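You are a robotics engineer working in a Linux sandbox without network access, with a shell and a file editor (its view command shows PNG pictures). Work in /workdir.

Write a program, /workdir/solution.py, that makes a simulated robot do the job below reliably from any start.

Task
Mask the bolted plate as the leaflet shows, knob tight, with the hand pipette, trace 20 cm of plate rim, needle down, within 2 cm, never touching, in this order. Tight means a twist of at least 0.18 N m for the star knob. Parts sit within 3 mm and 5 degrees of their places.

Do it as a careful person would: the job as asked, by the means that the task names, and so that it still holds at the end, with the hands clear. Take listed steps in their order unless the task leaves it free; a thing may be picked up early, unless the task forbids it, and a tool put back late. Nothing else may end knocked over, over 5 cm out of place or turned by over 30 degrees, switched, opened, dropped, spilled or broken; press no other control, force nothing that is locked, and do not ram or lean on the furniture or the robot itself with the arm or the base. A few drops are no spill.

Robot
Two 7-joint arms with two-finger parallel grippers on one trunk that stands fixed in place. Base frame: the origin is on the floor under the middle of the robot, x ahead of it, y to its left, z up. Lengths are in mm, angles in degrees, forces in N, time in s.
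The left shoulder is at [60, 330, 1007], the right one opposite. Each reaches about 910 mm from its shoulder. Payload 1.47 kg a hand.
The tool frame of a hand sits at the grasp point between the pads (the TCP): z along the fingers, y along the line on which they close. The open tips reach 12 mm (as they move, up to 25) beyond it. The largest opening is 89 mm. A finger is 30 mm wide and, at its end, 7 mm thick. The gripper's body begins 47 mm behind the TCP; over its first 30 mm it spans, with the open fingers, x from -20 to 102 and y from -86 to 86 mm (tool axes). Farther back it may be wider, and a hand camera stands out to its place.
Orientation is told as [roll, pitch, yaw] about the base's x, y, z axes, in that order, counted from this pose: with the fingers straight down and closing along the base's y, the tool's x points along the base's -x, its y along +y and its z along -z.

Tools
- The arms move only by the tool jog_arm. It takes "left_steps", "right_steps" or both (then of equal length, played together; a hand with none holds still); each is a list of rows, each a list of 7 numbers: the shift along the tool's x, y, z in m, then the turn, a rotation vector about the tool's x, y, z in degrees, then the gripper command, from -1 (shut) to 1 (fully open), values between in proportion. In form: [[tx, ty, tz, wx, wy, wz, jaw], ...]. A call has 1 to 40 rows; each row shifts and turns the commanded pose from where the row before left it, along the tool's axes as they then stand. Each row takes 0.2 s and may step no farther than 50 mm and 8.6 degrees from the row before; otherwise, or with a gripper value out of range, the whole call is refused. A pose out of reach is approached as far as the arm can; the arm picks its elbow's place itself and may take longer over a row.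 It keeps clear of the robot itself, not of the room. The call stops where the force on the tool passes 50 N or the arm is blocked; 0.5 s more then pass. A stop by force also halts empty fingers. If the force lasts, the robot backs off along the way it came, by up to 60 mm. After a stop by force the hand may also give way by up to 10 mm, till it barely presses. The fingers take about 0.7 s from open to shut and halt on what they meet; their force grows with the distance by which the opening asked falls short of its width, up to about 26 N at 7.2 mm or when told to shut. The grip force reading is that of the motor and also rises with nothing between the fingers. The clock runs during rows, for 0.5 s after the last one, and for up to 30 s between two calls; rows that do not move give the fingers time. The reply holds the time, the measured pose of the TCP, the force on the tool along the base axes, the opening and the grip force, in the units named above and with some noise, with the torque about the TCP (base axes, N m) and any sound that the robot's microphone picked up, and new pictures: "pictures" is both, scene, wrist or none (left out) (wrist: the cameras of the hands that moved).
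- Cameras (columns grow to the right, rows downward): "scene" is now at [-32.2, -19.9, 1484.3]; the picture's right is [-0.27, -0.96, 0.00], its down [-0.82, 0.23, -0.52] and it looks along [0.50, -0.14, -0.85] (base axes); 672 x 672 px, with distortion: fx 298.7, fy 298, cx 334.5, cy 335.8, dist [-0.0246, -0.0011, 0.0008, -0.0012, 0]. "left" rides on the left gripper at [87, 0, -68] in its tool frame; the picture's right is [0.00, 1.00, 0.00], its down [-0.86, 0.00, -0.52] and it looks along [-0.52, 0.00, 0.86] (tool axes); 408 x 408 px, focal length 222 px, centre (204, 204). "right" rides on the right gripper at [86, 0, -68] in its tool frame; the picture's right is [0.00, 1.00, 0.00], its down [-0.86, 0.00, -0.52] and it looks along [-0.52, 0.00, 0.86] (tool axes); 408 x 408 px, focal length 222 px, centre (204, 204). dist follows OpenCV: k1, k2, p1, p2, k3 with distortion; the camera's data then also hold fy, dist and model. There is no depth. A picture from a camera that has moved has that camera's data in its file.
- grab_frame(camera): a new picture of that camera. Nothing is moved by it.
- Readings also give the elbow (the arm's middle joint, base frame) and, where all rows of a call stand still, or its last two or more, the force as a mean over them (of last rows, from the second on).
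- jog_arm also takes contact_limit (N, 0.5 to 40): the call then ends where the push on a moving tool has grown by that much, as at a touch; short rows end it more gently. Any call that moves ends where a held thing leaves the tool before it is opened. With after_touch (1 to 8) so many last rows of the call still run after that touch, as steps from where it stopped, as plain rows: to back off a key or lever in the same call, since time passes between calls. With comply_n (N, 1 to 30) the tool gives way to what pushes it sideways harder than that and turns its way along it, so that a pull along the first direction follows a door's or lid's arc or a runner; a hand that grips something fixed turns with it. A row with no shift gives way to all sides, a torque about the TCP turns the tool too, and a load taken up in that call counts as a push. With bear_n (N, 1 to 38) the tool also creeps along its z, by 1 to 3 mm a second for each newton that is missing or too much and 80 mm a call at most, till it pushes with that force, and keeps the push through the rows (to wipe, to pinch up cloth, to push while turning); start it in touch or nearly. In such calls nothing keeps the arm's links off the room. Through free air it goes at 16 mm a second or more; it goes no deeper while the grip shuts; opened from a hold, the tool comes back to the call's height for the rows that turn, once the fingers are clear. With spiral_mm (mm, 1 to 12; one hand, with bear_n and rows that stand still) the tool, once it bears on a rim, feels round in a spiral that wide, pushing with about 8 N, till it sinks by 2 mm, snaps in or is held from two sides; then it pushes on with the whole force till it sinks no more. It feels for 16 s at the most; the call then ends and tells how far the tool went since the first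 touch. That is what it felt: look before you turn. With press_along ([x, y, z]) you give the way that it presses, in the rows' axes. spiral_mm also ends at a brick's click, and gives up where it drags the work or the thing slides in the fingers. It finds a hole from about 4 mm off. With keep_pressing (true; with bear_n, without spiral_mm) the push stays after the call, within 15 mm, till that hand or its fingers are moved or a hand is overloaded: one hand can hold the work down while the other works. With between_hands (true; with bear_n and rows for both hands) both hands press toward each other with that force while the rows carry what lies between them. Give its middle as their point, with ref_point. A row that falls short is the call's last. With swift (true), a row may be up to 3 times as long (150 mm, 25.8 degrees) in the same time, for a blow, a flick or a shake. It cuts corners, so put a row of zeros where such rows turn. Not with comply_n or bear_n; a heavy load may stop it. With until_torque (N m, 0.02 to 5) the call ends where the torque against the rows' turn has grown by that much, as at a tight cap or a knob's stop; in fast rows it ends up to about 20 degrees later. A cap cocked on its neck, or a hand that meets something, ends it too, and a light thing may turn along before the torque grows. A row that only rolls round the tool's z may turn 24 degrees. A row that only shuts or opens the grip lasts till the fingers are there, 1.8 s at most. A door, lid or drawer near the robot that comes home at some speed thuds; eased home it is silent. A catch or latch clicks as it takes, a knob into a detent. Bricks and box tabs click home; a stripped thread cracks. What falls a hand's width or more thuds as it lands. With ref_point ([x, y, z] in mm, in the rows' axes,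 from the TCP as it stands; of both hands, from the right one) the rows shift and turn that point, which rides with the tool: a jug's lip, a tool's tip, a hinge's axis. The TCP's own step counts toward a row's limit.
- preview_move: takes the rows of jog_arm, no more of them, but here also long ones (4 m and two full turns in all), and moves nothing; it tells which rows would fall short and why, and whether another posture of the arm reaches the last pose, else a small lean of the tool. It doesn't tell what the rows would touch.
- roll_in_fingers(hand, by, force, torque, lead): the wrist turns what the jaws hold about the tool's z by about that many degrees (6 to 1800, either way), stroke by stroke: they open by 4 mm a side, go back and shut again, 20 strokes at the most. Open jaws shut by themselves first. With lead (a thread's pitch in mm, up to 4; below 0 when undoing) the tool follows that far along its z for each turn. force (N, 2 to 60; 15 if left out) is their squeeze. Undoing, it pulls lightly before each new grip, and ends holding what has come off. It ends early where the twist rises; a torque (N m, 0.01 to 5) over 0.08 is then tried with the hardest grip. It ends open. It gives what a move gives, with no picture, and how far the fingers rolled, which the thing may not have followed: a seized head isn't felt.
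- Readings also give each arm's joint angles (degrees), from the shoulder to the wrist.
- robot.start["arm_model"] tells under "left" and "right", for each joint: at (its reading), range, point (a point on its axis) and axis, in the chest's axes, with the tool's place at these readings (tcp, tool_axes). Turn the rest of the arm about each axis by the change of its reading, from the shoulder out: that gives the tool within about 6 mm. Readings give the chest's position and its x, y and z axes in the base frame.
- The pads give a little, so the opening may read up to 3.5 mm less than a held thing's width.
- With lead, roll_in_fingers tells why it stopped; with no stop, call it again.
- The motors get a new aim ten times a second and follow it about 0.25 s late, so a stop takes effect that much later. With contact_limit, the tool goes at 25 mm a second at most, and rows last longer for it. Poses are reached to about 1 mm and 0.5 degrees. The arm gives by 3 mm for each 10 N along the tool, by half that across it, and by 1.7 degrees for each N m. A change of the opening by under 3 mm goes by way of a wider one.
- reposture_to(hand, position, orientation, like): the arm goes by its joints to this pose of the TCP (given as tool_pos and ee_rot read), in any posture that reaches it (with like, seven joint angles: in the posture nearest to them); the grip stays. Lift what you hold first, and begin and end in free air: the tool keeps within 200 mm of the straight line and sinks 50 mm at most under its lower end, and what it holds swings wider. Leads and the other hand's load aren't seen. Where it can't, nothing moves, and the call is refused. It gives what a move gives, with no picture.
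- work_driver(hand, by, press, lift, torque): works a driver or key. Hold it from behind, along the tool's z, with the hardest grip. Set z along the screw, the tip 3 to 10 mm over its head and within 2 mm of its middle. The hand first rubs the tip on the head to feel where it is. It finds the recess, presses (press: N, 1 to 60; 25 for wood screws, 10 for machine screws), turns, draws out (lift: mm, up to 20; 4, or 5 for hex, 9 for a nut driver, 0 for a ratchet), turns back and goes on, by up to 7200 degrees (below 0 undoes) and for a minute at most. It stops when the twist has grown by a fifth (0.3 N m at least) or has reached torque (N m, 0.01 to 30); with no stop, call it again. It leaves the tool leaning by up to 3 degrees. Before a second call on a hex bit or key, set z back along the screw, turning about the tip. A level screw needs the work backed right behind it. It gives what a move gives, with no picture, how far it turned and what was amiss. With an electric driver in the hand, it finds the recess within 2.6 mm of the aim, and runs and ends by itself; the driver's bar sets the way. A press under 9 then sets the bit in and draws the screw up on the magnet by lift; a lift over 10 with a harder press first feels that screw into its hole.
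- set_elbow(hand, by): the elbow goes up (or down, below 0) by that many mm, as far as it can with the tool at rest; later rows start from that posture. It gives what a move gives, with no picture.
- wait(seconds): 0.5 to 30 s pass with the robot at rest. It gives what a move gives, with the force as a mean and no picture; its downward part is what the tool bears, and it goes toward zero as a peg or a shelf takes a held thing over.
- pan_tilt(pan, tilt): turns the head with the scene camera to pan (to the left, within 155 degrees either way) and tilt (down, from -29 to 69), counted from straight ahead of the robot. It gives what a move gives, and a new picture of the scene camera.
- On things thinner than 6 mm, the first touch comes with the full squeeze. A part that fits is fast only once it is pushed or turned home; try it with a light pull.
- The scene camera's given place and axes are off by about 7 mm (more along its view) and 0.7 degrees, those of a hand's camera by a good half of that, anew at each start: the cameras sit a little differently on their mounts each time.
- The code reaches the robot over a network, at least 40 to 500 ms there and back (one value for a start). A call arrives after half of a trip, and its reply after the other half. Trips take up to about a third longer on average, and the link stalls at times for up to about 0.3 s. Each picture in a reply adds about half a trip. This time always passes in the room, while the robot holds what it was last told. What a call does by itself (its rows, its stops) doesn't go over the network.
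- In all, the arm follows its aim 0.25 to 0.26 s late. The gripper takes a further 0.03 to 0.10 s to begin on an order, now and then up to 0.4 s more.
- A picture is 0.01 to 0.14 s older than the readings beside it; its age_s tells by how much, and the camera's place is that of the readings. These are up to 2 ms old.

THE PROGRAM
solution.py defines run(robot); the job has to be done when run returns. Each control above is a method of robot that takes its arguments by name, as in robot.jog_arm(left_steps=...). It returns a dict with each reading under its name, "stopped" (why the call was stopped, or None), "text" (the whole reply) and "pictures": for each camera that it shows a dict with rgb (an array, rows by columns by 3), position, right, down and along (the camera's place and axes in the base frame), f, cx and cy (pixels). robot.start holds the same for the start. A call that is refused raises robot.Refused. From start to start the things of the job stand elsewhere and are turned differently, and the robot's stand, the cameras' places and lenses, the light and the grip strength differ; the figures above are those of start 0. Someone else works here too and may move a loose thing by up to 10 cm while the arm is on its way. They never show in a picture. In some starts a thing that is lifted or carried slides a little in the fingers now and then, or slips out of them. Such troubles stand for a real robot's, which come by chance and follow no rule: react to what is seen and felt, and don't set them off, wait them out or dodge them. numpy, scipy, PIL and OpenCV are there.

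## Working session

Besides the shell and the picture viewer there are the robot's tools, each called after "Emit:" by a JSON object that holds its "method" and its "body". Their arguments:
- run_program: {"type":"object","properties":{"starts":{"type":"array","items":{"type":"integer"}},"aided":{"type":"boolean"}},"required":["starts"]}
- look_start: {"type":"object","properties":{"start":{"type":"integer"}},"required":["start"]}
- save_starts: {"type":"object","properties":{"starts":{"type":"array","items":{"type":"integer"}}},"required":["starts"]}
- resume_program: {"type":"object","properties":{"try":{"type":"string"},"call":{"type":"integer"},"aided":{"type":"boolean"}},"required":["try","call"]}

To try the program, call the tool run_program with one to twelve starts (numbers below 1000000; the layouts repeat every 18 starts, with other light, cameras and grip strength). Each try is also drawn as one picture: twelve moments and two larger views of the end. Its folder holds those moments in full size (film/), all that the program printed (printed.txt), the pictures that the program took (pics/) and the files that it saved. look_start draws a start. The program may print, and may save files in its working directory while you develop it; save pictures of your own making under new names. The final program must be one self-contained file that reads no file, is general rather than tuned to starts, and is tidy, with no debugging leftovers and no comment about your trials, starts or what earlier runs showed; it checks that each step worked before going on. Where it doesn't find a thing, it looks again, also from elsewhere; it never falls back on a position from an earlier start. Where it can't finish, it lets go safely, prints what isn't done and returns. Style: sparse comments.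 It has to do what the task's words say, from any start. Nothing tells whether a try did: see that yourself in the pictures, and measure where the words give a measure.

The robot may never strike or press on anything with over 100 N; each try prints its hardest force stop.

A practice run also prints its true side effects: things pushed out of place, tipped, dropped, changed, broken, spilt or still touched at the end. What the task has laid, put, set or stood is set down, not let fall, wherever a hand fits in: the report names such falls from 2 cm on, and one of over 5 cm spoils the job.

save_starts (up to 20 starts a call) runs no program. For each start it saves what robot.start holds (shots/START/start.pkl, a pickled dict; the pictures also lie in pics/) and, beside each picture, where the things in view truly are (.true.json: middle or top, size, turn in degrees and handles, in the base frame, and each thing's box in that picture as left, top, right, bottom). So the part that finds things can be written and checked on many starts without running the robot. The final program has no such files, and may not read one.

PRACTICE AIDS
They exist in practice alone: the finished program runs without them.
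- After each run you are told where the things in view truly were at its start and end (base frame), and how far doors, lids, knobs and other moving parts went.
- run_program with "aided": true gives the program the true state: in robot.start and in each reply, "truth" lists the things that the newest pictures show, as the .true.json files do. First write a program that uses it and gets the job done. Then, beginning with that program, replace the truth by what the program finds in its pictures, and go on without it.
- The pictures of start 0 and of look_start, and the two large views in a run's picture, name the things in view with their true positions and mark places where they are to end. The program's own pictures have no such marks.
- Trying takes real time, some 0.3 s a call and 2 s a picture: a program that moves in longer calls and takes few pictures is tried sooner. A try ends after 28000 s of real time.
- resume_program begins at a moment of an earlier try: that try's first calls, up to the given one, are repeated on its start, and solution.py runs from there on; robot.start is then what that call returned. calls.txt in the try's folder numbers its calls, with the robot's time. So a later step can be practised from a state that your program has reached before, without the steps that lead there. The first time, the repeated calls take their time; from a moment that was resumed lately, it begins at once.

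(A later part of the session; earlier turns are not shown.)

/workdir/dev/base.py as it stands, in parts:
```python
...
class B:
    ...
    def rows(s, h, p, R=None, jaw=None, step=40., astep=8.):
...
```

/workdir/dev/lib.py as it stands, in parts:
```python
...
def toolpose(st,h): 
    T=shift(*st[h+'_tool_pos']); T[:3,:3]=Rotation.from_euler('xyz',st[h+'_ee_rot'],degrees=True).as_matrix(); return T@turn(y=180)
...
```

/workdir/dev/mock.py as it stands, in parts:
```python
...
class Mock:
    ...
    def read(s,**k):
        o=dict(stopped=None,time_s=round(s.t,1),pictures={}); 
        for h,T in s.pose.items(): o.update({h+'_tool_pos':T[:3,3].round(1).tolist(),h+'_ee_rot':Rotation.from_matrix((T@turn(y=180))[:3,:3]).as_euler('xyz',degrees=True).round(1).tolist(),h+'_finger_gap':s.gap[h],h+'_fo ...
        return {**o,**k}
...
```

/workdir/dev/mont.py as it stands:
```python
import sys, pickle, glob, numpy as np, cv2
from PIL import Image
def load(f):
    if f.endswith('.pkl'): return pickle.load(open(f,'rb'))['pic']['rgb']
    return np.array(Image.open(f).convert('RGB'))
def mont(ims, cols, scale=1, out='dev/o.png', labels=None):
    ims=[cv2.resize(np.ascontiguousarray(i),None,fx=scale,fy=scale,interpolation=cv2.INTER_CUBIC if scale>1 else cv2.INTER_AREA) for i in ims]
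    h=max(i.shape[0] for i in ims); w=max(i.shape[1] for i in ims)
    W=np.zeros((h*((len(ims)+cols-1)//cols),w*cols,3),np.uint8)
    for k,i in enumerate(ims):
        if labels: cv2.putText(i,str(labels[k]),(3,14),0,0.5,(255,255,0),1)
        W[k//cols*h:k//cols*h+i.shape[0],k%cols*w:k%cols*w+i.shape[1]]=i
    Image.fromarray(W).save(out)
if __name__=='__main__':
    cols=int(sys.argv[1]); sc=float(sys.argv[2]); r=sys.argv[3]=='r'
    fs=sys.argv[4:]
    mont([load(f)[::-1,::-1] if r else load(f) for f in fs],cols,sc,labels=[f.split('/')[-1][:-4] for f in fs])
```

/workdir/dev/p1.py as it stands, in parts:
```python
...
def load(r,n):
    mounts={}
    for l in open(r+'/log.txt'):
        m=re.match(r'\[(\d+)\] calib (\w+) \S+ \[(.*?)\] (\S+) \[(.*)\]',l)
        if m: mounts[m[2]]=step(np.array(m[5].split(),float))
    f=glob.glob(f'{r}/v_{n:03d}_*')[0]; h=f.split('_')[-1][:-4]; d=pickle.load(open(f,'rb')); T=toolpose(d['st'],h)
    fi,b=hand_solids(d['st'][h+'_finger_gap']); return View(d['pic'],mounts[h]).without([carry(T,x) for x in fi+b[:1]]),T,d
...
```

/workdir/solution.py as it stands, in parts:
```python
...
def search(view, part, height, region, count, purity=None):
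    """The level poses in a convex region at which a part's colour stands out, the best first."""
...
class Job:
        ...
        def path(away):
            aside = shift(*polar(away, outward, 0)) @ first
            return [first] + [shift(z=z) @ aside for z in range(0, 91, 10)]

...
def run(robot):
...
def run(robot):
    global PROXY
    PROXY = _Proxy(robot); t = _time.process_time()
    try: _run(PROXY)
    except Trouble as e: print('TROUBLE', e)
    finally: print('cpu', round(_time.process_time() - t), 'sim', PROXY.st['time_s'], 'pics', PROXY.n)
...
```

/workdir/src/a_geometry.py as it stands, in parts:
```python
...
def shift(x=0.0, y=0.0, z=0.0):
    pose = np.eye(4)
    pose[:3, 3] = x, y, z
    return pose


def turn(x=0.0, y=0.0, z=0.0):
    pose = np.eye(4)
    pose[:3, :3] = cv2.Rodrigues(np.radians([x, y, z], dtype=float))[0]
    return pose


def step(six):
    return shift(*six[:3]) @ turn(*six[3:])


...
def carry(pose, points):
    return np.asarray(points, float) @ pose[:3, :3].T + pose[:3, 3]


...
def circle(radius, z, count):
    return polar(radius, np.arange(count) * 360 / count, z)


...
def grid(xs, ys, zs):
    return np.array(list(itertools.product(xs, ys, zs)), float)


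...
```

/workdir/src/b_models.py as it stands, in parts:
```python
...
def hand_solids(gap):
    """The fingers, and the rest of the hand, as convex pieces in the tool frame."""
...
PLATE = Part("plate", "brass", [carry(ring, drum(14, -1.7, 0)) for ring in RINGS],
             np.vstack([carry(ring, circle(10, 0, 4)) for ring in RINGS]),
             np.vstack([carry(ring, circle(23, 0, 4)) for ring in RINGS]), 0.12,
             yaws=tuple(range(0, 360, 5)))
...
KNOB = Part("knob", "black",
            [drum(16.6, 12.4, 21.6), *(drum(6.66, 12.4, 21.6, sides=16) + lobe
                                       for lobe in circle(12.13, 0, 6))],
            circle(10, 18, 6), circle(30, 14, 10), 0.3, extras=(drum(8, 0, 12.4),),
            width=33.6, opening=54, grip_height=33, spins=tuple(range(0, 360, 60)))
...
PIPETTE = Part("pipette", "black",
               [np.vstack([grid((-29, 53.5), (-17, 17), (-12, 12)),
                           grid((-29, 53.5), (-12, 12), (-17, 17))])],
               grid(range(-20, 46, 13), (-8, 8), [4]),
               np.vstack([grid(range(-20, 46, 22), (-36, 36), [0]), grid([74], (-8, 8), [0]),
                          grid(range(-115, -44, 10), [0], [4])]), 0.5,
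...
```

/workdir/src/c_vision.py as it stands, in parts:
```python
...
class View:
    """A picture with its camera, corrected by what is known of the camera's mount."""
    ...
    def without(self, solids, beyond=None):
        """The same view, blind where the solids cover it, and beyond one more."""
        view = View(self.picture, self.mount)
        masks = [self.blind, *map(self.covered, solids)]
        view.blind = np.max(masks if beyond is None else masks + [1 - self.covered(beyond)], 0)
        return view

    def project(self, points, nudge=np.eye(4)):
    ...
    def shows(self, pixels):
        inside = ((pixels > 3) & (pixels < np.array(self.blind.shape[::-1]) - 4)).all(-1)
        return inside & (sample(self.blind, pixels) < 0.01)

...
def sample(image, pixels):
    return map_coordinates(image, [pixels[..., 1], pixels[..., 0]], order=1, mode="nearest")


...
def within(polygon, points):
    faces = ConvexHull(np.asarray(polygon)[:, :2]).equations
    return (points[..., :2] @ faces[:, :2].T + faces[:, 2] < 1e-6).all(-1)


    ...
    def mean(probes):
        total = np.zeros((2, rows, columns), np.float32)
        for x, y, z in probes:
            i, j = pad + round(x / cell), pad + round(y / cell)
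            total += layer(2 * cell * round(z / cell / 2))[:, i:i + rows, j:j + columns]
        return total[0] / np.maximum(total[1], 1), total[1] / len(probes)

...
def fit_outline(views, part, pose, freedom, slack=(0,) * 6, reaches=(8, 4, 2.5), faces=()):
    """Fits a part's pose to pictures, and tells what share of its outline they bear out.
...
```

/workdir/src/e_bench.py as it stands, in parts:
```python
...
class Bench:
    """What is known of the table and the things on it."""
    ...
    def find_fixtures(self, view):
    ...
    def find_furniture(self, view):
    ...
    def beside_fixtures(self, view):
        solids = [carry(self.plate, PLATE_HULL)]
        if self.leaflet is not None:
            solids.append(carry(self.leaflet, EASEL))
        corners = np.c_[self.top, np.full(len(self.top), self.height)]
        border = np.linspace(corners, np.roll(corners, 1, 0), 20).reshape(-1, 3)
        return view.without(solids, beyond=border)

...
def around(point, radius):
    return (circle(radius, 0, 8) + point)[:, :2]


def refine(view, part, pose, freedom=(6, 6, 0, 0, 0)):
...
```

```bash
cd /workdir && cat dev/held.py dev/h2.py dev/h5.py dev/ph.py dev/lib.py; cat dev/mock.py
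```

```text
exec(open('/workdir/dev/lib.py').read())
def cases(runs):
    out=[]
    for r in runs:
        mounts={}; part=None; k=0
        for l in open(r+'/log.txt'):
            m=re.match(r'\[(\d+)\] calib (\w+) \S+ \[.*?\] \S+ \[(.*)\]',l)
            if m: mounts[m[2]]=step(np.array(m[3].split(),float))
            m=re.match(r'\[\d+\] plan (disc|knob|red bung|green bung|pipette)',l)
            if m: part=next(p for p in COUNTS if p.name==m[1]); k=0
            m=re.match(r'\[(\d+)\] +gauge .* true \[(.*)\] tilt (\S+) vs (\S+)',l)
            if m:
                f=glob.glob(f'{r}/v_{int(m[1])-1:03d}_*.pkl')[0]; h=f.split('_')[-1][:-4]; d=pickle.load(open(f,'rb'))
                T=toolpose(d['st'],h); gap=d['st'][h+'_finger_gap']
                fingers,body=hand_solids(gap)
                v=View(d['pic'],mounts[h])
                mid=dict(disc=[0,0,11],knob=[0,0,11.5],bung=[0,0,6],pipette=[-48.5,0,0])[part.name.split()[-1]]
                t=[t for t in d['truth'] if part.name.split()[-1] in t['name']]
                t=min(t,key=lambda t:norm(t['centre']-T[:3,3]))
                c=carry(inv(T),t['centre'])
                grip=shift(c[0]-mid[0],0,c[2]+mid[2])@HELD
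                out.append(dict(f=f,part=part,k=k,view=v,T=T,gap=gap,grip=grip,true=np.array(m[2].split(),float),dt=float(m[3])-float(m[4]),t=t,solids=[carry(T,s) for s in fingers+body[:1]])); k+=1
    return out
if __name__=='__main__':
    C=cases(['runs/010_start0','runs/011_start3','runs/011_start5'])
    ims=[]
    for part in (RED,GREEN):
        cs=[c for c in C if c['part'] is part and c['k']==1]
        print(cs[0]['t'])
        for c in cs[::len(cs)//4][:4]:
            ims.append(overlay(c['view'].without(c['solids']),[(part,c['T']@c['grip'])],5)[220*5:310*5,174*5:234*5])
    mont(ims,4)
exec(open('/workdir/dev/lib.py').read())
C=pickle.load(open('/tmp/held.pkl','rb'))
TONES['red']=(1,-1.3,.3)
for P,stem in ((RED,7),(GREEN,8.5)):
    if len(P.solids)<3: P.solids.append(drum(stem-3,-10.7,-6,stem))
PIV={DISC:11,KNOB:14,RED:9,GREEN:9,PIPETTE:0}; TIP={DISC:[0,0,0],KNOB:[0,0,0],RED:[0,0,-11],GREEN:[0,0,-11],PIPETTE:NEEDLE_TIP}
def fit_held(view,part,pose,free):
    piv=shift(z=PIV[part]); P=replace(part,solids=[s-[0,0,PIV[part]] for s in part.solids]); pose=pose@piv
    down=-pose[2,:3]*[1,0,1]; best=None
    for slide in (0,4,8,12,16):
        for tip in (0,-6,6):
            f=fit_outline([view],P,pose@shift(*down*slide)@turn(y=tip),free,reaches=(7,4,2.5))
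            d=difference(pose,f.pose); al=d[:3]@down/max(norm(down),.1); off=norm(d[:3]-al*down/max(norm(down),.1))
            s=f.borne-0.002*abs(al)-0.01*max(-al,0)-0.01*off-0.003*abs(d[4])
            if best is None or s>best[0]: best=s,Fit(f.pose@inv(piv),f.borne,None)
    return best[1]
rng=np.random.default_rng(0)
for part,free in ((DISC,(2,0,3,0,4,0)),(KNOB,(.3,0,3,0,4,0)),(RED,(.3,0,3,0,4,0)),(GREEN,(.3,0,3,0,4,0)),(PIPETTE,(3,0,2,0,4,0))):
    if len(sys.argv)>1 and part.name.split()[0] not in sys.argv: continue
    cs=[c for c in C if c['part']==part.name and c['k']>0]
    if part in (RED,GREEN): cs=cs[::2]
    R=[]; t=time.time()
    for c in cs:
        v=View(*c['view']).without(c['solids']); p=c['T']@c['grip']; piv=shift(z=PIV[part])
        down=-p[2,:3]*[1,0,1] if part is PIPETTE else np.array([0,0,-1.])
        wrong=p@piv@turn(y=rng.uniform(-8,8))@shift(*-down*rng.uniform(0,12))@inv(piv)
        f=fit_held(v,part,wrong,free); e=carry(inv(p)@f.pose,TIP[part])-TIP[part]
        R.append([e[0],e[2],difference(p,f.pose)[4],100*f.borne,c['dt']])
    R=np.array(R); print(part.name,len(R),'s/fit',round((time.time()-t)/len(R),1),'med',np.median(R,0),'std',R.std(0))
    print(R.T if part in(KNOB,PIPETTE,DISC) else R[np.argsort(-abs(R[:,0]))[:3]])
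exec(open('/workdir/dev/lib.py').read())
C=[c for c in pickle.load(open('/tmp/held.pkl','rb')) if c['part']=='pipette' and c['t']['tilt']<45][::2]
def body(x0,x1,c,b): return np.vstack([grid((x0,x1),(-y,y),(-z,z)) for y,z in ((17,b),(c,c),(b,17))])
for x0,x1,cc,b,face in eval(sys.argv[1]):
    B=body(x0,x1,cc,b); PIPETTE.solids=[B]
    PIPETTE.faces=(B[B[:,2]>0],) if face else (); PIPETTE.play=(2,0,1,0,2,0); R=[]; rng=np.random.default_rng(1)
    for c in C:
        v=View(*c['view']).without(c['solids']); p=c['T']@c['grip']
        p=p@shift(-48.5)@turn(y=rng.uniform(-3,3))@shift(48.5+rng.uniform(0,6))
        f=fit_held(v,PIPETTE,p); e=c['T'][:3,:3].T@(carry(f.pose,[-48.5,0,0])-c['t']['centre'])
        R.append([e[0],e[2],np.degrees(np.arccos(f.pose[2,0]))-c['t']['tilt'],f.borne*100,difference(c['T']@HELD,f.pose)[4]])
    R=np.array(R); print(x0,x1,cc,b,face,np.median(R,0),R.std(0),np.sort(abs(R[:,2]))[-5:],np.sort(abs(R[:,0]))[-2:],R[:,3].min().round())
exec(open('/workdir/dev/lib.py').read())
r=sys.argv[1]; mounts={}; B=Bench()
for l in open(r+'/log.txt'):
    m=re.match(r'\[(\d+)\] calib (\w+) \S+ \[(.*?)\] (\S+) \[(.*)\]',l)
    if m: mounts[m[2]]=step(np.array(m[5].split(),float)); P=shift(*np.array(m[3].split(),float))@turn(z=float(m[4]))
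d=pickle.load(open(r+'/v_000_scene.pkl','rb')); v=View(d['pic']); B.find_fixtures(v); m=inv(v.pose)@P@inv(B.plate)@v.pose; B.plate=P
mounts['scene']=m@fit_outline([View(d['pic'],m)],PLATE,P,(0,)*6,(8,8,15,.7,.7,.7),(3,2)).mount
B.find_furniture(View(d['pic'],mounts['scene'])); print('leaf',B.leaflet[:2,3],heading(B.leaflet[:,0]),B.top.round().tolist())
ims=[]
for n in map(int,sys.argv[2:]):
    f=glob.glob(f'{r}/v_{n:03d}_*')[0]; h=f.split('_')[-1][:-4]; d=pickle.load(open(f,'rb')); v=View(d['pic'],mounts[h])
    for a in ('left','right') if h=='scene' else (h,):
        fi,b=hand_solids(d['st'][a+'_finger_gap']); v=v.without([carry(toolpose(d['st'],a),x) for x in fi+b[:1]])
    w=B.beside_fixtures(v); reg=B.top if h=='scene' else around(toolpose(d['st'],h)[:3,3],200); it=[]
    for part in (PIPETTE,KNOB):
        for rough in search(w,part,B.height+part.rest,reg,4):
            fit=refine(w,part,rough); print(n,part.name,fit.pose[:2,3],round(heading(fit.pose[:,0])),round(fit.borne,2)); it.append((part,fit.pose))
    ims.append(overlay(w,it,1) if h!='scene' else overlay(w,it,1)[130:538,200:608])
mont(ims,3)
import sys, pickle, glob, json, time; sys.path.insert(0,'/workdir/dev')
for _f in sorted(glob.glob('/workdir/src/*.py')): exec(compile(open(_f).read(),_f,'exec'))
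from mont import mont
np.set_printoptions(suppress=True,linewidth=170,precision=1)
def toolpose(st,h): 
    T=shift(*st[h+'_tool_pos']); T[:3,:3]=Rotation.from_euler('xyz',st[h+'_ee_rot'],degrees=True).as_matrix(); return T@turn(y=180)
def overlay(v,items,S=1):
    im=cv2.resize(v.rgb,None,fx=S,fy=S,interpolation=cv2.INTER_CUBIC).clip(0,255); im=(255*(im/255)**.75)
    im[cv2.resize(v.blind,None,fx=S,fy=S)>0]*=[1,.7,1]; im=im.astype(np.uint8)
    for part,T in items:
        pts,_=outline(v,part.solids,T,2.5/S)
        for q in (v.project(carry(T,pts))+.5)*S-.5: cv2.circle(im,tuple(q.round().astype(int)),0,(255,255,0),-1)
    return im
import sys, os; os.chdir('/workdir'); 
exec(open('/workdir/dev/lib.py').read()); exec(open('/workdir/dev/wrap.py').read())
class Mock:
    class Refused(Exception): pass
    def __init__(s,start,seed=0):
        s.rng=np.random.default_rng(seed); d=pickle.load(open(f'shots/{start%18}/start.pkl','rb')); s.d=d
        tr=json.load(open(f'shots/{start%18}/pics/000_scene.true.json'))['things']; s.things=[]; s.leaf=shift(*{3:(825,79)}.get(start%18,(660,-116)),740)
        for t in tr:
            P=shift(*t['centre'][:2],740)@turn(z=t['yaw']+90); n=t['name']
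            if 'disc' in n: s.things.append([DISC,P])
            if 'knob' in n: s.things.append([KNOB,P])
            if 'bung' in n: s.things.append([RED if t['size'][0]<24.5 else GREEN,P@shift(z=16)])
            if 'pipette' in n: s.things.append([PIPETTE,P@shift(48.5,0,17)])
            if 'plate' in n: s.plate=P
            if 'rack' in n: s.rack=P
            if 'leaflet' in n: s.leaf=P@shift(x=-96)
        s.pose={h:toolpose(d,h) for h in ('left','right')}; s.gap=dict(left=89.,right=89.); s.held={}; s.t=0; s.rolled=0
        s.err={h:step(s.rng.normal(size=6)*[2,2,2,.2,.2,.2]) for h in ('left','right','scene')}
        s.start={**d,**s.read()}; s.low=99; s.hook=lambda m,h:None; s.cloud=cKDTree(np.vstack([carry(s.plate,PLATE_CLOUD)]+([carry(s.leaf,EASEL_CLOUD)] if s.leaf is not None else [])))
    def read(s,**k):
        o=dict(stopped=None,time_s=round(s.t,1),pictures={}); 
        for h,T in s.pose.items(): o.update({h+'_tool_pos':T[:3,3].round(1).tolist(),h+'_ee_rot':Rotation.from_matrix((T@turn(y=180))[:3,:3]).as_euler('xyz',degrees=True).round(1).tolist(),h+'_finger_gap':s.gap[h],h+'_force':[0,0,0],h+'_torque':[0,0,0],h+'_joint angles':[0]*7})
        return {**o,**k}
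    def floor(s,part,P):
        L=inv(s.plate)@P
        if part is DISC and norm(L[:2,3])<8: return L[2,3]-DISC_SEAT,None
        if part is KNOB and norm(L[:2,3])<8: return L[2,3]-THREAD_START,None
        if part in (RED,GREEN):
            for r in RINGS:
                q=(inv(r)@L)[:3,3]
                if norm(q[:2])<8 and abs(q[2])<20: return (q[2],'snap') if norm(q[:2])<2 else (q[2]-10,None)
        return carry(P,part.cloud)[:,2].min()-740,None
    def jog_arm(s,left_steps=None,right_steps=None,contact_limit=None,**k):
        h='left' if left_steps else 'right'; rows=left_steps or right_steps; assert len(rows)<=40
        s.t+=1
        for r in rows:
            assert norm(r[:3])<=.05 and norm(r[3:6])<=8.6 and abs(r[6])<=1,r
            s.t+=.2; s.pose[h]=T=s.pose[h]@step(np.r_[np.multiply(r[:3],1000),r[3:6]]); g=(r[6]+1)*44.5
            if h in s.held:
                th,G=s.held[h]; th[1]=T@G
                if g>th[0].width: del s.held[h]; s.gap[h]=g
                elif contact_limit:
                    z,snd=s.floor(*th)
                    if z<0 and r[2]>0: s.pose[h]=T@shift(z=z); th[1]=s.pose[h]@G; return s.read(stopped='the force on the tool changed',heard=snd)
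            else:
                s.gap[h]=g
                for th in s.things:
                    G=inv(T)@th[1]
                    if g<th[0].width and abs(G[0,3])<14 and abs(G[1,3])<9 and 0<G[2,3]<45: G[1,3]=0; s.held[h]=(th,G); s.gap[h]=th[0].width
            c=clearance(s.cloud,carry(T,hand_clouds(round(s.gap[h]))[1])); s.low=min(s.low,c)
            if s.hook(s,h): return s.read(stopped='a held thing left the tool')
        return s.read()
    def roll_in_fingers(s,hand,by,**k):
        if hand in s.held: s.knob=s.held.pop(hand)[0]
        d=min(by,2250-s.rolled); s.rolled+=d; s.pose[hand]=s.pose[hand]@shift(z=d/360*1.25); s.knob[1]=shift(z=-d/360*1.25)@s.knob[1]; s.gap[hand]=50
        return s.read(stopped='the twist at the wrist rose to the torque asked for' if d<by else None,**{'fingers rolled':d})
    def set_elbow(s,**k): return s.read()
    def wait(s,**k): return s.read()
    def pan_tilt(s,**k): return s.grab_frame('scene')
    def grab_frame(s,camera):
        p=dict(s.d['pictures'][camera])
        if camera!='scene':
            C=shift(87,0,-68); C[:3,:3]=np.transpose([[0,1,0],[-.856,0,-.517],[-.517,0,.856]]); C=s.pose[camera]@C
            p.update(position=C[:3,3],right=C[:3,0],down=C[:3,1],along=C[:3,2])
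        v=View(p,s.err[camera]); n=len(p['rgb']); im=np.full((n*2,n*2,3),(130,122,118),np.uint8)
        def fill(pts,col): cv2.fillConvexPoly(im,cv2.convexHull((((v.project(pts)+.5)*2-.5).clip(-9000,9000)*16).round().astype(np.int32)),col,shift=4)
        fill(carry(s.plate,grid(np.linspace(-215,470,20),np.linspace(-640,640,30),[0])),(90,130,105))
        if s.leaf is not None: fill(carry(s.leaf@BOARD,grid([0],(-210,210),(0,297))),(190,188,185))
        fill(carry(s.rack,grid((-72,72),(-72,72),(0,16))),(180,178,175))
        COL=dict(blue=(50,100,200),black=(35,35,38),red=(170,40,40),green=(30,140,60))
        def draw(ths):
            for part,P in ths:
                for x in part.extras: fill(carry(P,x),(200,200,200) if part is PIPETTE else COL[part.colour])
                for x in part.solids: fill(carry(P,x),COL[part.colour])
        draw([t for t in s.things if t[1][2,3]<762]); fill(carry(s.plate,rim(np.arange(0,360,5))),(140,140,142))
        for x in PLATE.solids: fill(carry(s.plate,x),(190,145,50))
        draw(sorted([t for t in s.things if t[1][2,3]>=762],key=lambda t:t[1][2,3]))
        if camera!='scene':
            for x in hand_solids(s.gap[camera])[0]: fill(carry(s.pose[camera],x),(20,20,20))
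        p['rgb']=cv2.GaussianBlur(cv2.resize(im,(n,n),interpolation=cv2.INTER_AREA),(0,0),.6)
        tr=[dict(name=a.name,centre=carry(P,_MID[a.name.split()[-1]]),tilt=0,foot_top_z=[0,0]) for a,P in s.things]
        return s.read(pictures={camera:p},truth=tr)
if __name__=='__main__':
    for st in map(int,sys.argv[1:]):
        os.chdir('/workdir'); m=Mock(st,st); os.makedirs(f'/tmp/mock{st}',exist_ok=True); os.chdir(f'/tmp/mock{st}')
        try: run(m)
        except Trouble as e: print('TROUBLE',e)
        print(st,'lowest clearance',round(m.low,1))
```

```bash
cd /workdir && grep -E "plan|seen|close|AGAIN|failed|calib" runs/012_start8/log.txt | cut -c1-170 | tail -60; ls runs/012_start8 | head -100 | tr '\n' ' '
```

```text
[6] calib left 0.95 [ 414.1 -150.2  739.3] -0.2 [-1.8 -0.1 -3.5 -0.3 -0.2  0.2]
[11] calib right 0.95 [ 413.5 -150.7  739.8] -0.08 [-0.8 -0.  -2.5 -0.   0.  -0. ]
[11] plan disc left 3.7 [540.1 188.8 739.8] [500.5 -16.4 769.8   0.    0.    1.4]
[12]   seen disc [538.4 194.2 750.8] err [ 0.4  0.2 -0.2] 0.0
[13]   close disc [538.  193.4 750.8] err [-0.  -0.6 -0.2] 69.8 -1.6 1.7
[16] plan knob right 4.7 [ 278.5 -441.1  739.8] [245.1 -26.9 772.8   0.    0.   87.7]
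[17]   seen knob [ 278.5 -440.7  751.3] err [ 0.5 -0.7 -0.7] 4.7
[18]   close knob [ 278.4 -441.   751.3] err [ 0.4 -1.  -0.7] 76.2 -1.4 1.2
[20] plan red bung right 2.1 [258.3 203.6 755.8] [569.5  69.6 785.3   0.    0.    5.4]
[21]   seen red bung [252.7 204.4 761.8] err [-0.3 -1.6 -0.2] 0.0
[22]   close red bung [252.3 204.2 761.8] err [-0.7 -1.8 -0.2] 90.6 -0.3 -1.4
[24] plan red bung right 2.0 [300.7 199.5 755.8] [581.9  65.6 785.3   0.    0.    9.4]
[25]   seen red bung [301.4 199.3 761.8] err [ 0.4 -1.7 -0.2] 0.0
[26]   close red bung [301.3 199.  761.8] err [ 0.3 -2.  -0.2] 87.8 -0.9 1.4
[28] plan red bung right 1.9 [247.7 156.1 755.8] [521.3  68.9 785.3   0.    0.    6.1]
[29]   seen red bung [248.6 156.7 761.8] err [-0.4 -1.3 -0.2] 0.0
[30]   close red bung [248.4 156.7 761.8] err [-0.6 -1.3 -0.2] 87.5 -1.5 1.0
[32] plan red bung right 1.8 [258.4 252.9 755.8] [616.   71.2 785.3   0.    0.    3.8]
[33]   seen red bung [258.3 252.2 761.8] err [ 0.3 -0.8 -0.2] 0.0
[34]   close red bung [258.  252.1 761.8] err [-0.  -0.9 -0.2] 90.7 -0.6 0.0
[36] plan red bung right 2.1 [306.3 247.1 755.8] [627.7  66.9 785.3   0.    0.    8.1]
[37]   seen red bung [306.1 247.6 761.8] err [ 0.1 -1.4 -0.2] inf
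[37] plan red bung right 5.1 [306.1 247.6 755.8] [628.1  66.9 785.3   0.    0.   53.1]
[38]   seen red bung [306.3 247.4 761.8] err [ 0.3 -1.6 -0.2] 3.3
[39]   close red bung [306.5 247.4 761.8] err [ 0.5 -1.6 -0.2] 83.9 0.3 0.7
[41] plan green bung right 4.4 [353.9 242.6 755.8] [643.8  62.8 785.3   0.    0.  -32.8]
[42]   seen green bung [353.1 242.6 761.8] err [ 0.1 -0.4 -0.2] 1.7
[43]   close green bung [352.5 242.3 761.8] err [-0.5 -0.7 -0.2] 89.7 0.8 1.2
[45] plan green bung right 4.5 [296.4 151.6 755.8] [536.7  63.9 785.3   0.    0.  -63.9]
[46]   seen green bung [295.6 152.4 761.8] err [-0.4 -0.6 -0.2] 1.2
[47]   close green bung [295.2 152.4 761.8] err [-0.8 -0.6 -0.2] 85.2 0.2 1.3
[49] plan green bung left inf [348.3 195.8 755.8] [318.  -24.9 785.3   0.    0.   24.9]
[50] plan green bung left inf [344.  149.  755.8] [336.7 -32.5 785.3   0.    0.   32.5]
[51] plan green bung left inf [344.4 148.7 755.8] [337.2 -32.5 785.3   0.    0.   32.5]
[52] plan green bung left inf [344.4 148.7 755.8] [337.2 -32.5 785.3   0.    0.   32.5]
[53] plan green bung left inf [349.  196.5 755.8] [318.4 -24.8 785.3   0.    0.   24.8]
[54] plan green bung left inf [344.4 148.4 755.8] [337.5 -32.5 785.3   0.    0.   32.5]
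[54] AGAIN the green bung could not be picked up
[56] plan green bung left inf [344.4 148.4 755.8] [337.5 -32.5 785.3   0.    0.   32.5]
[57] plan green bung left inf [348.9 196.5 755.8] [318.3 -24.8 785.3   0.    0.   24.8]
[58] plan green bung left inf [344.4 148.6 755.8] [337.3 -32.5 785.3   0.    0.   32.5]
[59] plan green bung left inf [344.3 148.6 755.8] [337.3 -32.5 785.3   0.    0.   32.5]
[60] plan green bung left inf [344.4 148.6 755.8] [337.3 -32.5 785.3   0.    0.   32.5]
[61] plan green bung left inf [344.5 148.5 755.8] [337.5 -32.5 785.3   0.    0.   32.5]
[61] AGAIN the green bung could not be picked up
[63] plan green bung left inf [344.5 148.5 755.8] [337.5 -32.5 785.3   0.    0.   32.5]
[64] plan green bung left inf [344.5 148.4 755.8] [337.5 -32.5 785.3   0.    0.   32.5]
[65] plan green bung left inf [349.1 196.3 755.8] [318.5 -24.8 785.3   0.    0.   24.8]
[66] plan green bung left inf [348.9 196.4 755.8] [318.3 -24.8 785.3   0.    0.   24.8]
[67] plan green bung left inf [344.6 148.3 755.8] [337.6 -32.5 785.3   0.    0.   32.5]
[68] plan green bung left inf [344.5 148.5 755.8] [337.4 -32.5 785.3   0.    0.   32.5]
[68] AGAIN the green bung could not be picked up
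[70] plan green bung left inf [344.5 148.5 755.8] [337.4 -32.5 785.3   0.    0.   32.5]
[71] plan green bung left inf [344.5 148.5 755.8] [337.4 -32.5 785.3   0.    0.   32.5]
[72] plan green bung left inf [344.5 148.6 755.8] [337.4 -32.5 785.3   0.    0.   32.5]
[73] plan green bung left inf [344.5 148.6 755.8] [337.4 -32.5 785.3   0.    0.   32.5]
[74] plan green bung left inf [344.7 148.6 755.8] [337.6 -32.5 785.3   0.    0.   32.5]
[75] plan green bung left inf [344.3 148.4 755.8] [337.3 -32.5 785.3   0.    0.   32.5]
calls.txt film film.png log.txt pics printed.txt solution.py v_000_scene.pkl v_001_left.pkl v_002_left.pkl v_003_left.pkl v_004_left.pkl v_005_left.pkl v_006_right.pkl v_007_right.pkl v_008_right.pkl v_009_right.pkl v_010_right.pkl v_011_left.pkl v_012_left.pkl v_013_left.pkl v_014_left.pkl v_015_right.pkl v_016_right.pkl v_017_right.pkl v_018_right.pkl v_019_right.pkl v_020_right.pkl v_021_right.pkl v_022_right.pkl v_023_right.pkl v_024_right.pkl v_025_right.pkl v_026_right.pkl v_027_right.pkl v_028_right.pkl v_029_right.pkl v_030_right.pkl v_031_right.pkl v_032_right.pkl v_033_right.pkl v_034_right.pkl v_035_right.pkl v_036_right.pkl v_037_right.pkl v_038_right.pkl v_039_right.pkl v_040_right.pkl v_041_right.pkl v_042_right.pkl v_043_right.pkl v_044_right.pkl v_045_right.pkl v_046_right.pkl v_047_right.pkl v_048_right.pkl v_049_left.pkl v_050_left.pkl v_051_left.pkl v_052_left.pkl v_053_left.pkl v_054_left.pkl v_055_right.pkl v_056_left.pkl v_057_left.pkl v_058_left.pkl v_059_left.pkl v_060_left.pkl v_061_left.pkl v_062_right.pkl v_063_left.pkl v_064_left.pkl v_065_left.pkl v_066_left.pkl v_067_left.pkl v_068_left.pkl v_069_right.pkl v_070_left.pkl v_071_left.pkl v_072_left.pkl v_073_left.pkl v_074_left.pkl 
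```

```bash
cd /workdir && cat > dev/replay.py <<'EOF'
"""replay.py RUN STOP_PIC : runs the run's own solution.py on its recorded replies; leaves JOB for a look"""
import sys, re, pickle, glob, os, ast
run_dir=os.path.abspath(sys.argv[1]); stop=int(sys.argv[2])
src=open(run_dir+'/solution.py').read().split('# ---- development wrapper')[0]
exec(compile(src,'sol','exec'))
np.set_printoptions(suppress=True,linewidth=170,precision=1)
def note(*a): pass
check=held=note
class Stop(Exception): pass
class Replay:
    class Refused(Exception): pass
    def __init__(s):
        s.lines=[l.rstrip() for l in open(run_dir+'/log.txt') if re.match(r'PIC|[a-z_]+ [lr] \d',l)]
        s.start=dict(pickle.load(open(glob.glob(run_dir+'/v_000_*')[0],'rb'))['st'])
        n=int(run_dir.split('start')[-1]); d=pickle.load(open(f'/workdir/shots/{n%18}/start.pkl','rb')); s.start.update({k:v for k,v in d.items() if k.startswith(('left_','right_'))})
    def __getattr__(s,name):
        def f(**k):
            l=s.lines.pop(0)
            if name=='grab_frame':
                while not l.startswith('PIC'): print('skip',l[:60]); l=s.lines.pop(0)
                _,n,c=l.split(); s.n=int(n)
                if s.n>=stop: raise Stop
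                d=pickle.load(open(f'{run_dir}/v_{s.n:03d}_{c}.pkl','rb')); return {**d['st'],'pictures':{c:d['pic']},'heard':None}
            if l.startswith('PIC'): raise Exception('diverged at '+l)
            m=re.match(r"\w+ ([lr]) \d+ .*?t (\S+) (\[.*?\]) (\[.*?\]) F (\[.*?\]) gap (\S+) q (\[.*?\]) ?(.*)",l); h={'l':'left','r':'right'}[m[1]]
            rest=m[8]; heard=' '.join(re.findall('snap|click|pop|crack|thud',rest)); st=re.search(r'(stopped|the ).*',rest)
            return {'time_s':float(m[2]),h+'_tool_pos':eval(m[3]),h+'_ee_rot':eval(m[4]),h+'_force':eval(m[5]),h+'_finger_gap':float(m[6]),h+'_joint angles':eval(m[7]),'heard':heard,'stopped':st and st[0]}
        return f
PROXY=Replay()
_J=Job
class Job(_J):
    def __init__(s,r): global JOB; JOB=s; _J.__init__(s,r)
try: run(PROXY)
except Stop: pass
if len(sys.argv)>3: exec(sys.argv[3])
EOF
grep -v PIC runs/012_start8/log.txt | sed -n '40,44p' | cut -c1-260
time python3 dev/replay.py runs/012_start8 49 '
for p,l in JOB.bench.loose.items():
    for q in l: print(p.name,q[:3,3],round(heading(q[:,0])))
print(JOB.bench.leaflet[:3,3],heading(JOB.bench.leaflet[:,0]))
for arm in JOB.arms: print(arm.side,JOB.plan_seat(arm,GREEN,arm.plate@RINGS[7],shift(z=29.5)@HELD).cost)
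'; python3 -c "
import json
for t in json.load(open('/workdir/shots/8/pics/000_scene.true.json'))['things']: print(t['name'],t['centre'],t['yaw'])"
```

```text
[14]   lined [-0.3  0.4]
jog_arm l 31 {'contact_limit': 5} t 124.1 [417.3, -150.2, 802.0] [0.0, 0.0, 164.7] F [-0.7, -0.4, -0.1] gap 30.6 q [33, 38, 24, 95, -19, 51, 50]  stopped in row 30 (left hand): the force on the tool changed by as much as was asked; the commanded pose now lies 
[14]   press 5 [-0.2  0.4  1.7] [] [-0.6  0.6  0.1]
jog_arm l 1  t 125.2 [417.5, -149.1, 802.1] [0.0, 0.0, 164.7] F [-0.2, 0.0, 0.4] gap 40.3 q [33, 38, 24, 95, -19, 51, 50]  
jog_arm l 5  t 126.8 [416.9, -149.3, 858.0] [0.0, 0.1, 164.7] F [-0.5, -0.2, -0.1] gap 40.3 q [32, 33, 26, 93, -17, 57, 48]  
pipette [340.1 112.7 756.8] -80
green bung [348.3 195.8 755.8] 0
green bung [343.7 147.8 755.8] 0
[ 669.6 -150.7  739.8] -4.0
left 2.275871286322496
right 1.7799187195886048
masking disc [538.0, 194.0, 751.0] -92.0
star knob [278.0, -440.0, 752.0] -89.0
masking bung [257.0, 253.0, 762.0] -96.0
masking bung [253.0, 206.0, 762.0] -96.0
masking bung [248.0, 158.0, 762.0] -96.0
masking bung [305.0, 249.0, 762.0] -96.0
masking bung [300.0, 201.0, 762.0] -96.0
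masking bung [296.0, 153.0, 762.0] -96.0
masking bung [353.0, 244.0, 762.0] -96.0
masking bung [348.0, 196.0, 762.0] -96.0
masking bung [343.0, 148.0, 762.0] -96.0
hand pipette [473.0, -489.0, 757.0] -91.0
bolted seat plate [413.0, -150.0, 791.0] -90.0
leaflet [755.0, -148.0, 873.0] -97.0
plug rack [300.0, 201.0, 748.0] -96.0
real	1m48.667s
user	1m19.309s
sys	0m0.701s
```

```bash
cd /workdir && nproc && cat > dev/cands.py <<'EOF'
import os; os.environ['OMP_NUM_THREADS']=os.environ['OPENBLAS_NUM_THREADS']='1'
exec(open('/workdir/dev/lib.py').read()); cv2.setNumThreads(1)
def bench_of(r):
    mounts={}; B=Bench()
    for l in open(r+'/log.txt'):
        m=re.match(r'\[(\d+)\] calib (\w+) \S+ \[(.*?)\] (\S+) \[(.*)\]',l)
        if m: mounts[m[2]]=step(np.array(m[5].split(),float)); P=shift(*np.array(m[3].split(),float))@turn(z=float(m[4]))
    d=pickle.load(open(r+'/v_000_scene.pkl','rb')); v=View(d['pic']); B.find_fixtures(v); m=inv(v.pose)@P@inv(B.plate)@v.pose; B.plate=P
    mounts['scene']=m@fit_outline([View(d['pic'],m)],PLATE,P,(0,)*6,(8,8,15,.7,.7,.7),(3,2)).mount
    B.find_furniture(View(d['pic'],mounts['scene'])); return B,mounts
def view_of(r,n,mounts):
    f=glob.glob(f'{r}/v_{n:03d}_*')[0]; h=f.split('_')[-1][:-4]; d=pickle.load(open(f,'rb')); v=View(d['pic'],mounts[h])
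    for a in ('left','right') if h=='scene' else (h,):
        fi,b=hand_solids(d['st'][a+'_finger_gap']); v=v.without([carry(toolpose(d['st'],a),x) for x in fi+b[:1]])
    return v,h,d
def one(r):
    B,mounts=bench_of(r); out=[]
    ns=[0]+[int(m[1])-1 for l in open(r+'/log.txt') if (m:=re.match(r'\[(\d+)\] +seen',l))]
    ns+=[int(m[1])-1 for l in open(r+'/log.txt') if (m:=re.match(r'\[(\d+)\] plan (knob|pipette)',l))]
    for n in sorted(set(ns)):
        v,h,d=view_of(r,n,mounts); w=B.beside_fixtures(v); reg=B.top if h=='scene' else around(toolpose(d['st'],h)[:3,3],200)
        for part in (PIPETTE,KNOB):
            for rough in search(w,part,B.height+part.rest,reg,4):
                if not within(B.top,rough[:3,3]): continue
                fit=refine(w,part,rough); c=carry(fit.pose,[-48.5,0,0] if part is PIPETTE else [0,0,11])
                t=[t for t in d['truth'] or [] if part.name in t['name']]
                out.append(dict(r=r,n=n,h=h,part=part.name,pose=fit.pose,rough=rough,borne=fit.borne,t=t[0] if t else None,err=(inv(fit.pose)[:3,:3]@(c-t[0]['centre'])) if t else np.full(3,999.)))
    return r,(B.plate,B.leaflet,B.top,mounts),out
if __name__=='__main__':
    from multiprocessing import Pool
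    R=Pool(os.cpu_count()).map(one,sorted(glob.glob('runs/011_*')+glob.glob('runs/012_*')))
    pickle.dump(R,open('/tmp/cands.pkl','wb'))
EOF
time python3 dev/cands.py; python3 - <<'EOF'
import pickle, numpy as np
np.set_printoptions(precision=2,suppress=True,linewidth=170)
R=pickle.load(open('/tmp/cands.pkl','rb')); C=[c for r in R for c in r[2]]
for p in ('pipette','knob'):
  for sc in (True,False):
    cs=[c for c in C if c['part']==p and (c['h']=='scene')==sc]
    real=[c for c in cs if np.linalg.norm(c['err'])<25]; fake=[c for c in cs if np.linalg.norm(c['err'])>=25]
    print(p,sc,'real',np.sort([c['borne'] for c in real])); print('  fake',len(fake),np.sort([c['borne'] for c in fake])[-12:])
EOF
```

```text
2
pipette True real [0.39 0.57 0.59 0.74 0.75 0.75 0.76 0.76 0.76 0.76 0.91]
  fake 32 [0.46 0.51 0.57 0.61 0.64 0.67 0.68 0.7  0.74 0.8  0.8  0.81]
pipette False real [0.   0.14 0.17 0.22 0.27 0.28 0.32 0.36 0.37 0.39 0.4  0.41 0.46 0.58 0.62 0.63 0.65 0.68 0.68 0.7  0.71 0.73 0.79 0.79 0.86 0.87 0.92 0.92 0.92 0.92 0.93 0.93 0.93
 0.93 0.94 0.94 0.94 0.95 0.95 0.96 0.96 0.96 0.96 0.96 0.96 0.97 0.97 0.97 0.97 0.98 0.98]
  fake 280 [0.44 0.45 0.46 0.46 0.47 0.49 0.49 0.51 0.54 0.57 0.57 0.75]
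knob True real [0.69 0.86 0.94 0.95 0.96 0.96 0.97 0.97 0.97 0.98 0.98 0.98]
  fake 44 [0.42 0.44 0.44 0.44 0.46 0.46 0.51 0.51 0.6  0.6  0.62 0.72]
knob False real [0.41 0.46 0.81 0.87 0.9  0.91 0.92 0.92 0.93 0.95 0.95 0.95 0.96 0.96 0.96 0.96 0.96 0.96 0.97 0.97 0.97 0.97 0.97 0.97 0.97 0.97 0.98 0.98 0.98 0.98 0.98]
  fake 716 [0.87 0.87 0.87 0.87 0.87 0.88 0.88 0.88 0.89 0.9  0.9  0.9 ]
real	5m40.165s
user	8m32.678s
sys	0m2.172s
```

```bash
cd /workdir && cat > dev/c2.py <<'EOF'
exec(open('/workdir/dev/cands.py').read().split("if __name__")[0])
R=pickle.load(open('/tmp/cands.pkl','rb')); rows=[]; ims=[]
for r,(P,L,top,mounts),C in R:
    B=Bench(); B.plate,B.leaflet,B.top=P,L,top
    for c in C:
        real=norm(c['err'])<25
        if c['borne']<.45 and not real: continue
        v,h,d=view_of(r,c['n'],mounts); part=PIPETTE if c['part']=='pipette' else KNOB
        L3=np.log(cv2.GaussianBlur(v.rgb,(0,0),.7)+12)
        def col(pts):
            px=v.project(carry(c['pose'],pts)); ok=v.shows(px)
            return np.array([sample(L3[...,i],px[ok]) for i in range(3)]).T
        tb=np.median(L3[v.blind==0],0)
        ins=col(grid(range(-20,46,5),(-8,0,8),[8]) if part is PIPETTE else np.vstack([circle(12,21,12),circle(6,21,6)]))
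        if not len(ins): continue
        m=np.median(ins,0); q=np.percentile(ins.mean(1),75)
        cone=col(grid(range(-115,-34,8),[0],[4])); side=col(grid(range(-115,-60,8),(-26,26),[-10]))
        rows.append((c['part'],h=='scene',real,c['borne'],m.mean()-tb.mean(),q-tb.mean(),m[0]-m[1],m[2]-m[1],np.median(cone.mean(1))-m.mean() if len(cone) else np.nan,(np.median(cone.mean(1))-np.median(side.mean(1))) if len(cone) and len(side) else np.nan,len(ins),norm(c['err']),r,c['n'],c))
pickle.dump(rows,open('/tmp/rows.pkl','wb'))
np.set_printoptions(precision=2)
for p in ('pipette','knob'):
  for sc in (True,False):
    for real in (True,False):
        A=np.array([x[3:12] for x in rows if x[0]==p and x[1]==sc and x[2]==real]); print(p,'scene' if sc else 'hand','real' if real else 'fake',len(A))
        print(np.nanpercentile(A,[0,10,50,90,100],axis=0))
EOF
time python3 dev/c2.py
```

```text
pipette scene real 11
[[ 0.39 -0.92 -0.5  -0.04  0.    0.61  0.46 42.    1.  ]
 [ 0.57 -0.76 -0.33 -0.04  0.02  0.81  0.49 42.    1.3 ]
 [ 0.75 -0.66 -0.24 -0.01  0.05  0.99  0.54 42.    4.21]
 [ 0.76 -0.49 -0.12  0.04  0.07  1.06  0.57 42.    7.83]
 [ 0.91 -0.31 -0.05  0.05  0.09  1.17  0.64 42.    8.44]]
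pipette scene fake 12
[[  0.46  -1.37  -0.87  -0.2   -0.15  -0.04  -0.33  42.    31.23]
 [  0.51  -0.72  -0.53  -0.19  -0.13   0.07  -0.31  42.    93.45]
 [  0.68  -0.32  -0.08  -0.04  -0.07   0.5   -0.01  42.   215.52]
 [  0.8   -0.17   0.08   0.04  -0.01   0.73   0.04  42.   298.96]
 [  0.81  -0.08   0.08   0.05   0.02   0.83   0.04  42.   567.9 ]]
pipette hand real 51
[[ 0.   -1.31 -1.18 -0.15 -0.11  0.65 -0.53 13.    0.4 ]
 [ 0.28 -0.9  -0.8  -0.02  0.01  0.91  0.3  27.    0.73]
 [ 0.87 -0.67 -0.39  0.01  0.05  1.17  0.57 42.    1.51]
 [ 0.97 -0.58 -0.12  0.04  0.1   1.32  0.72 42.    8.93]
 [ 0.98 -0.45  0.13  0.08  0.12  1.44  0.79 42.   22.1 ]]
pipette hand fake 9
[[  0.46  -1.4   -1.34  -0.21  -0.14   0.59  -0.62   1.    71.64]
 [  0.46  -1.35  -1.31  -0.1   -0.12   0.61  -0.24   1.    75.76]
 [  0.51  -1.2   -1.14   0.    -0.06   1.2   -0.03   5.   500.27]
 [  0.6   -0.51  -0.18   0.03   0.06   1.62   0.02  32.4  691.54]
 [  0.75  -0.11  -0.09   0.04   0.09   1.75   0.1   42.   719.64]]
knob scene real 12
[[ 0.69 -0.98 -0.92 -0.02 -0.1   0.68 -0.52 18.    2.02]
 [ 0.86 -0.92 -0.8  -0.02 -0.07  0.73 -0.02 18.    2.15]
 [ 0.97 -0.85 -0.7  -0.   -0.02  0.81 -0.   18.    3.78]
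 [ 0.98 -0.72 -0.59  0.06  0.01  1.06  0.01 18.    4.54]
 [ 0.98 -0.65 -0.46  0.08  0.04  1.33  0.11 18.    4.77]]
knob scene fake 8
[[  0.46  -1.5   -1.41  -0.44  -0.35   0.23  -0.35  18.    82.58]
 [  0.46  -1.43  -1.23  -0.27  -0.21   0.39  -0.26  18.   115.76]
 [  0.56  -0.88  -0.74  -0.09  -0.08   0.57  -0.02  18.   280.3 ]
 [  0.65  -0.46  -0.13  -0.03   0.     1.11   0.12  18.   702.27]
 [  0.72  -0.17   0.03   0.     0.02   1.24   0.36  18.   766.94]]
knob hand real 31
[[ 0.41 -0.99 -0.87 -0.02 -0.07 -0.36 -1.31 18.    1.26]
 [ 0.87 -0.89 -0.84 -0.01 -0.05  0.28 -0.08 18.    1.37]
 [ 0.96 -0.73 -0.64  0.02  0.01  0.74 -0.02 18.    1.83]
 [ 0.98 -0.63 -0.53  0.06  0.05  0.91  0.35 18.    2.38]
 [ 0.98 -0.55 -0.4   0.09  0.06  1.01  0.65 18.    5.65]]
knob hand fake 153
[[   0.45   -1.7    -1.51   -0.82   -0.61   -0.87   -2.16    1.     61.39]
 [   0.48   -1.44   -1.27   -0.74   -0.54    0.18   -0.52    3.2   193.09]
 [   0.65   -1.14   -0.98   -0.02   -0.07    0.78   -0.      7.    364.26]
 [   0.86   -0.33   -0.04    0.06    0.01    1.4     0.54   17.6   790.18]
 [   0.9     0.62    0.63    1.19    0.14    2.01    1.07   18.   1730.32]]
real	0m12.455s
user	0m10.946s
sys	0m0.608s
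```

```bash
cd /workdir && sed -i 's/PIPETTE.faces=(B\[B\[:,2\]>0\],) if face else ()/PIPETTE.faces=(grid((x0,x1),(-face,face),(16.9,17)),) if face else ()/' dev/h5.py && (time python3 dev/h5.py '[(-26.5,53.5,15.4,12,0),(-26.5,53.5,15.4,12,12)]' & python3 dev/h5.py '[(-26.5,53.5,15.4,12,13.5),(-26.5,53.5,15.4,12,15)]'; wait); ls -la --time-style=full-iso runs/012_start1/log.txt runs/012_start13/log.txt runs/012_start1/solution.py runs/012_start1/v_000*
```

```text
-26.5 53.5 15.4 12 0 [ 0.1 -0.1  0.6 69.7 -0.1] [0.5 1.1 1.8 7.  2.3] [2.9 3.  3.1 3.1 4.6] [1.2 1.7] 60.0
-26.5 53.5 15.4 12 12 [ 0.1 -0.4  0.3 52.8  0.2] [0.3 0.5 0.8 5.2 0.8] [1.2 1.2 1.3 1.7 2.9] [0.7 1.2] 44.0
-26.5 53.5 15.4 12 13.5 [ 0.1 -0.4  0.5 60.1  0.4] [0.8 0.7 1.3 9.  1.5] [1.3 2.  4.1 4.3 4.5] [1.7 4.1] 42.0
-26.5 53.5 15.4 12 15 [ 0.  -0.2  0.4 64.   0.3] [0.4 0.5 0.9 5.5 0.8] [1.1 1.2 1.2 1.3 3.8] [1.1 1.4] 51.0
-rw-r--r-- 1 agent agent   39171 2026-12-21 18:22:01.257980634 +0000 runs/012_start1/log.txt
-rw-r--r-- 1 agent agent   53879 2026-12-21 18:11:14.847553660 +0000 runs/012_start1/solution.py
-rw-r--r-- 1 agent agent 1359998 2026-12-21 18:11:28.973149341 +0000 runs/012_start1/v_000_scene.pkl
-rw-r--r-- 1 agent agent   41362 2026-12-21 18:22:32.013982106 +0000 runs/012_start13/log.txt
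real	2m46.622s
user	2m40.714s
sys	0m0.318s
```

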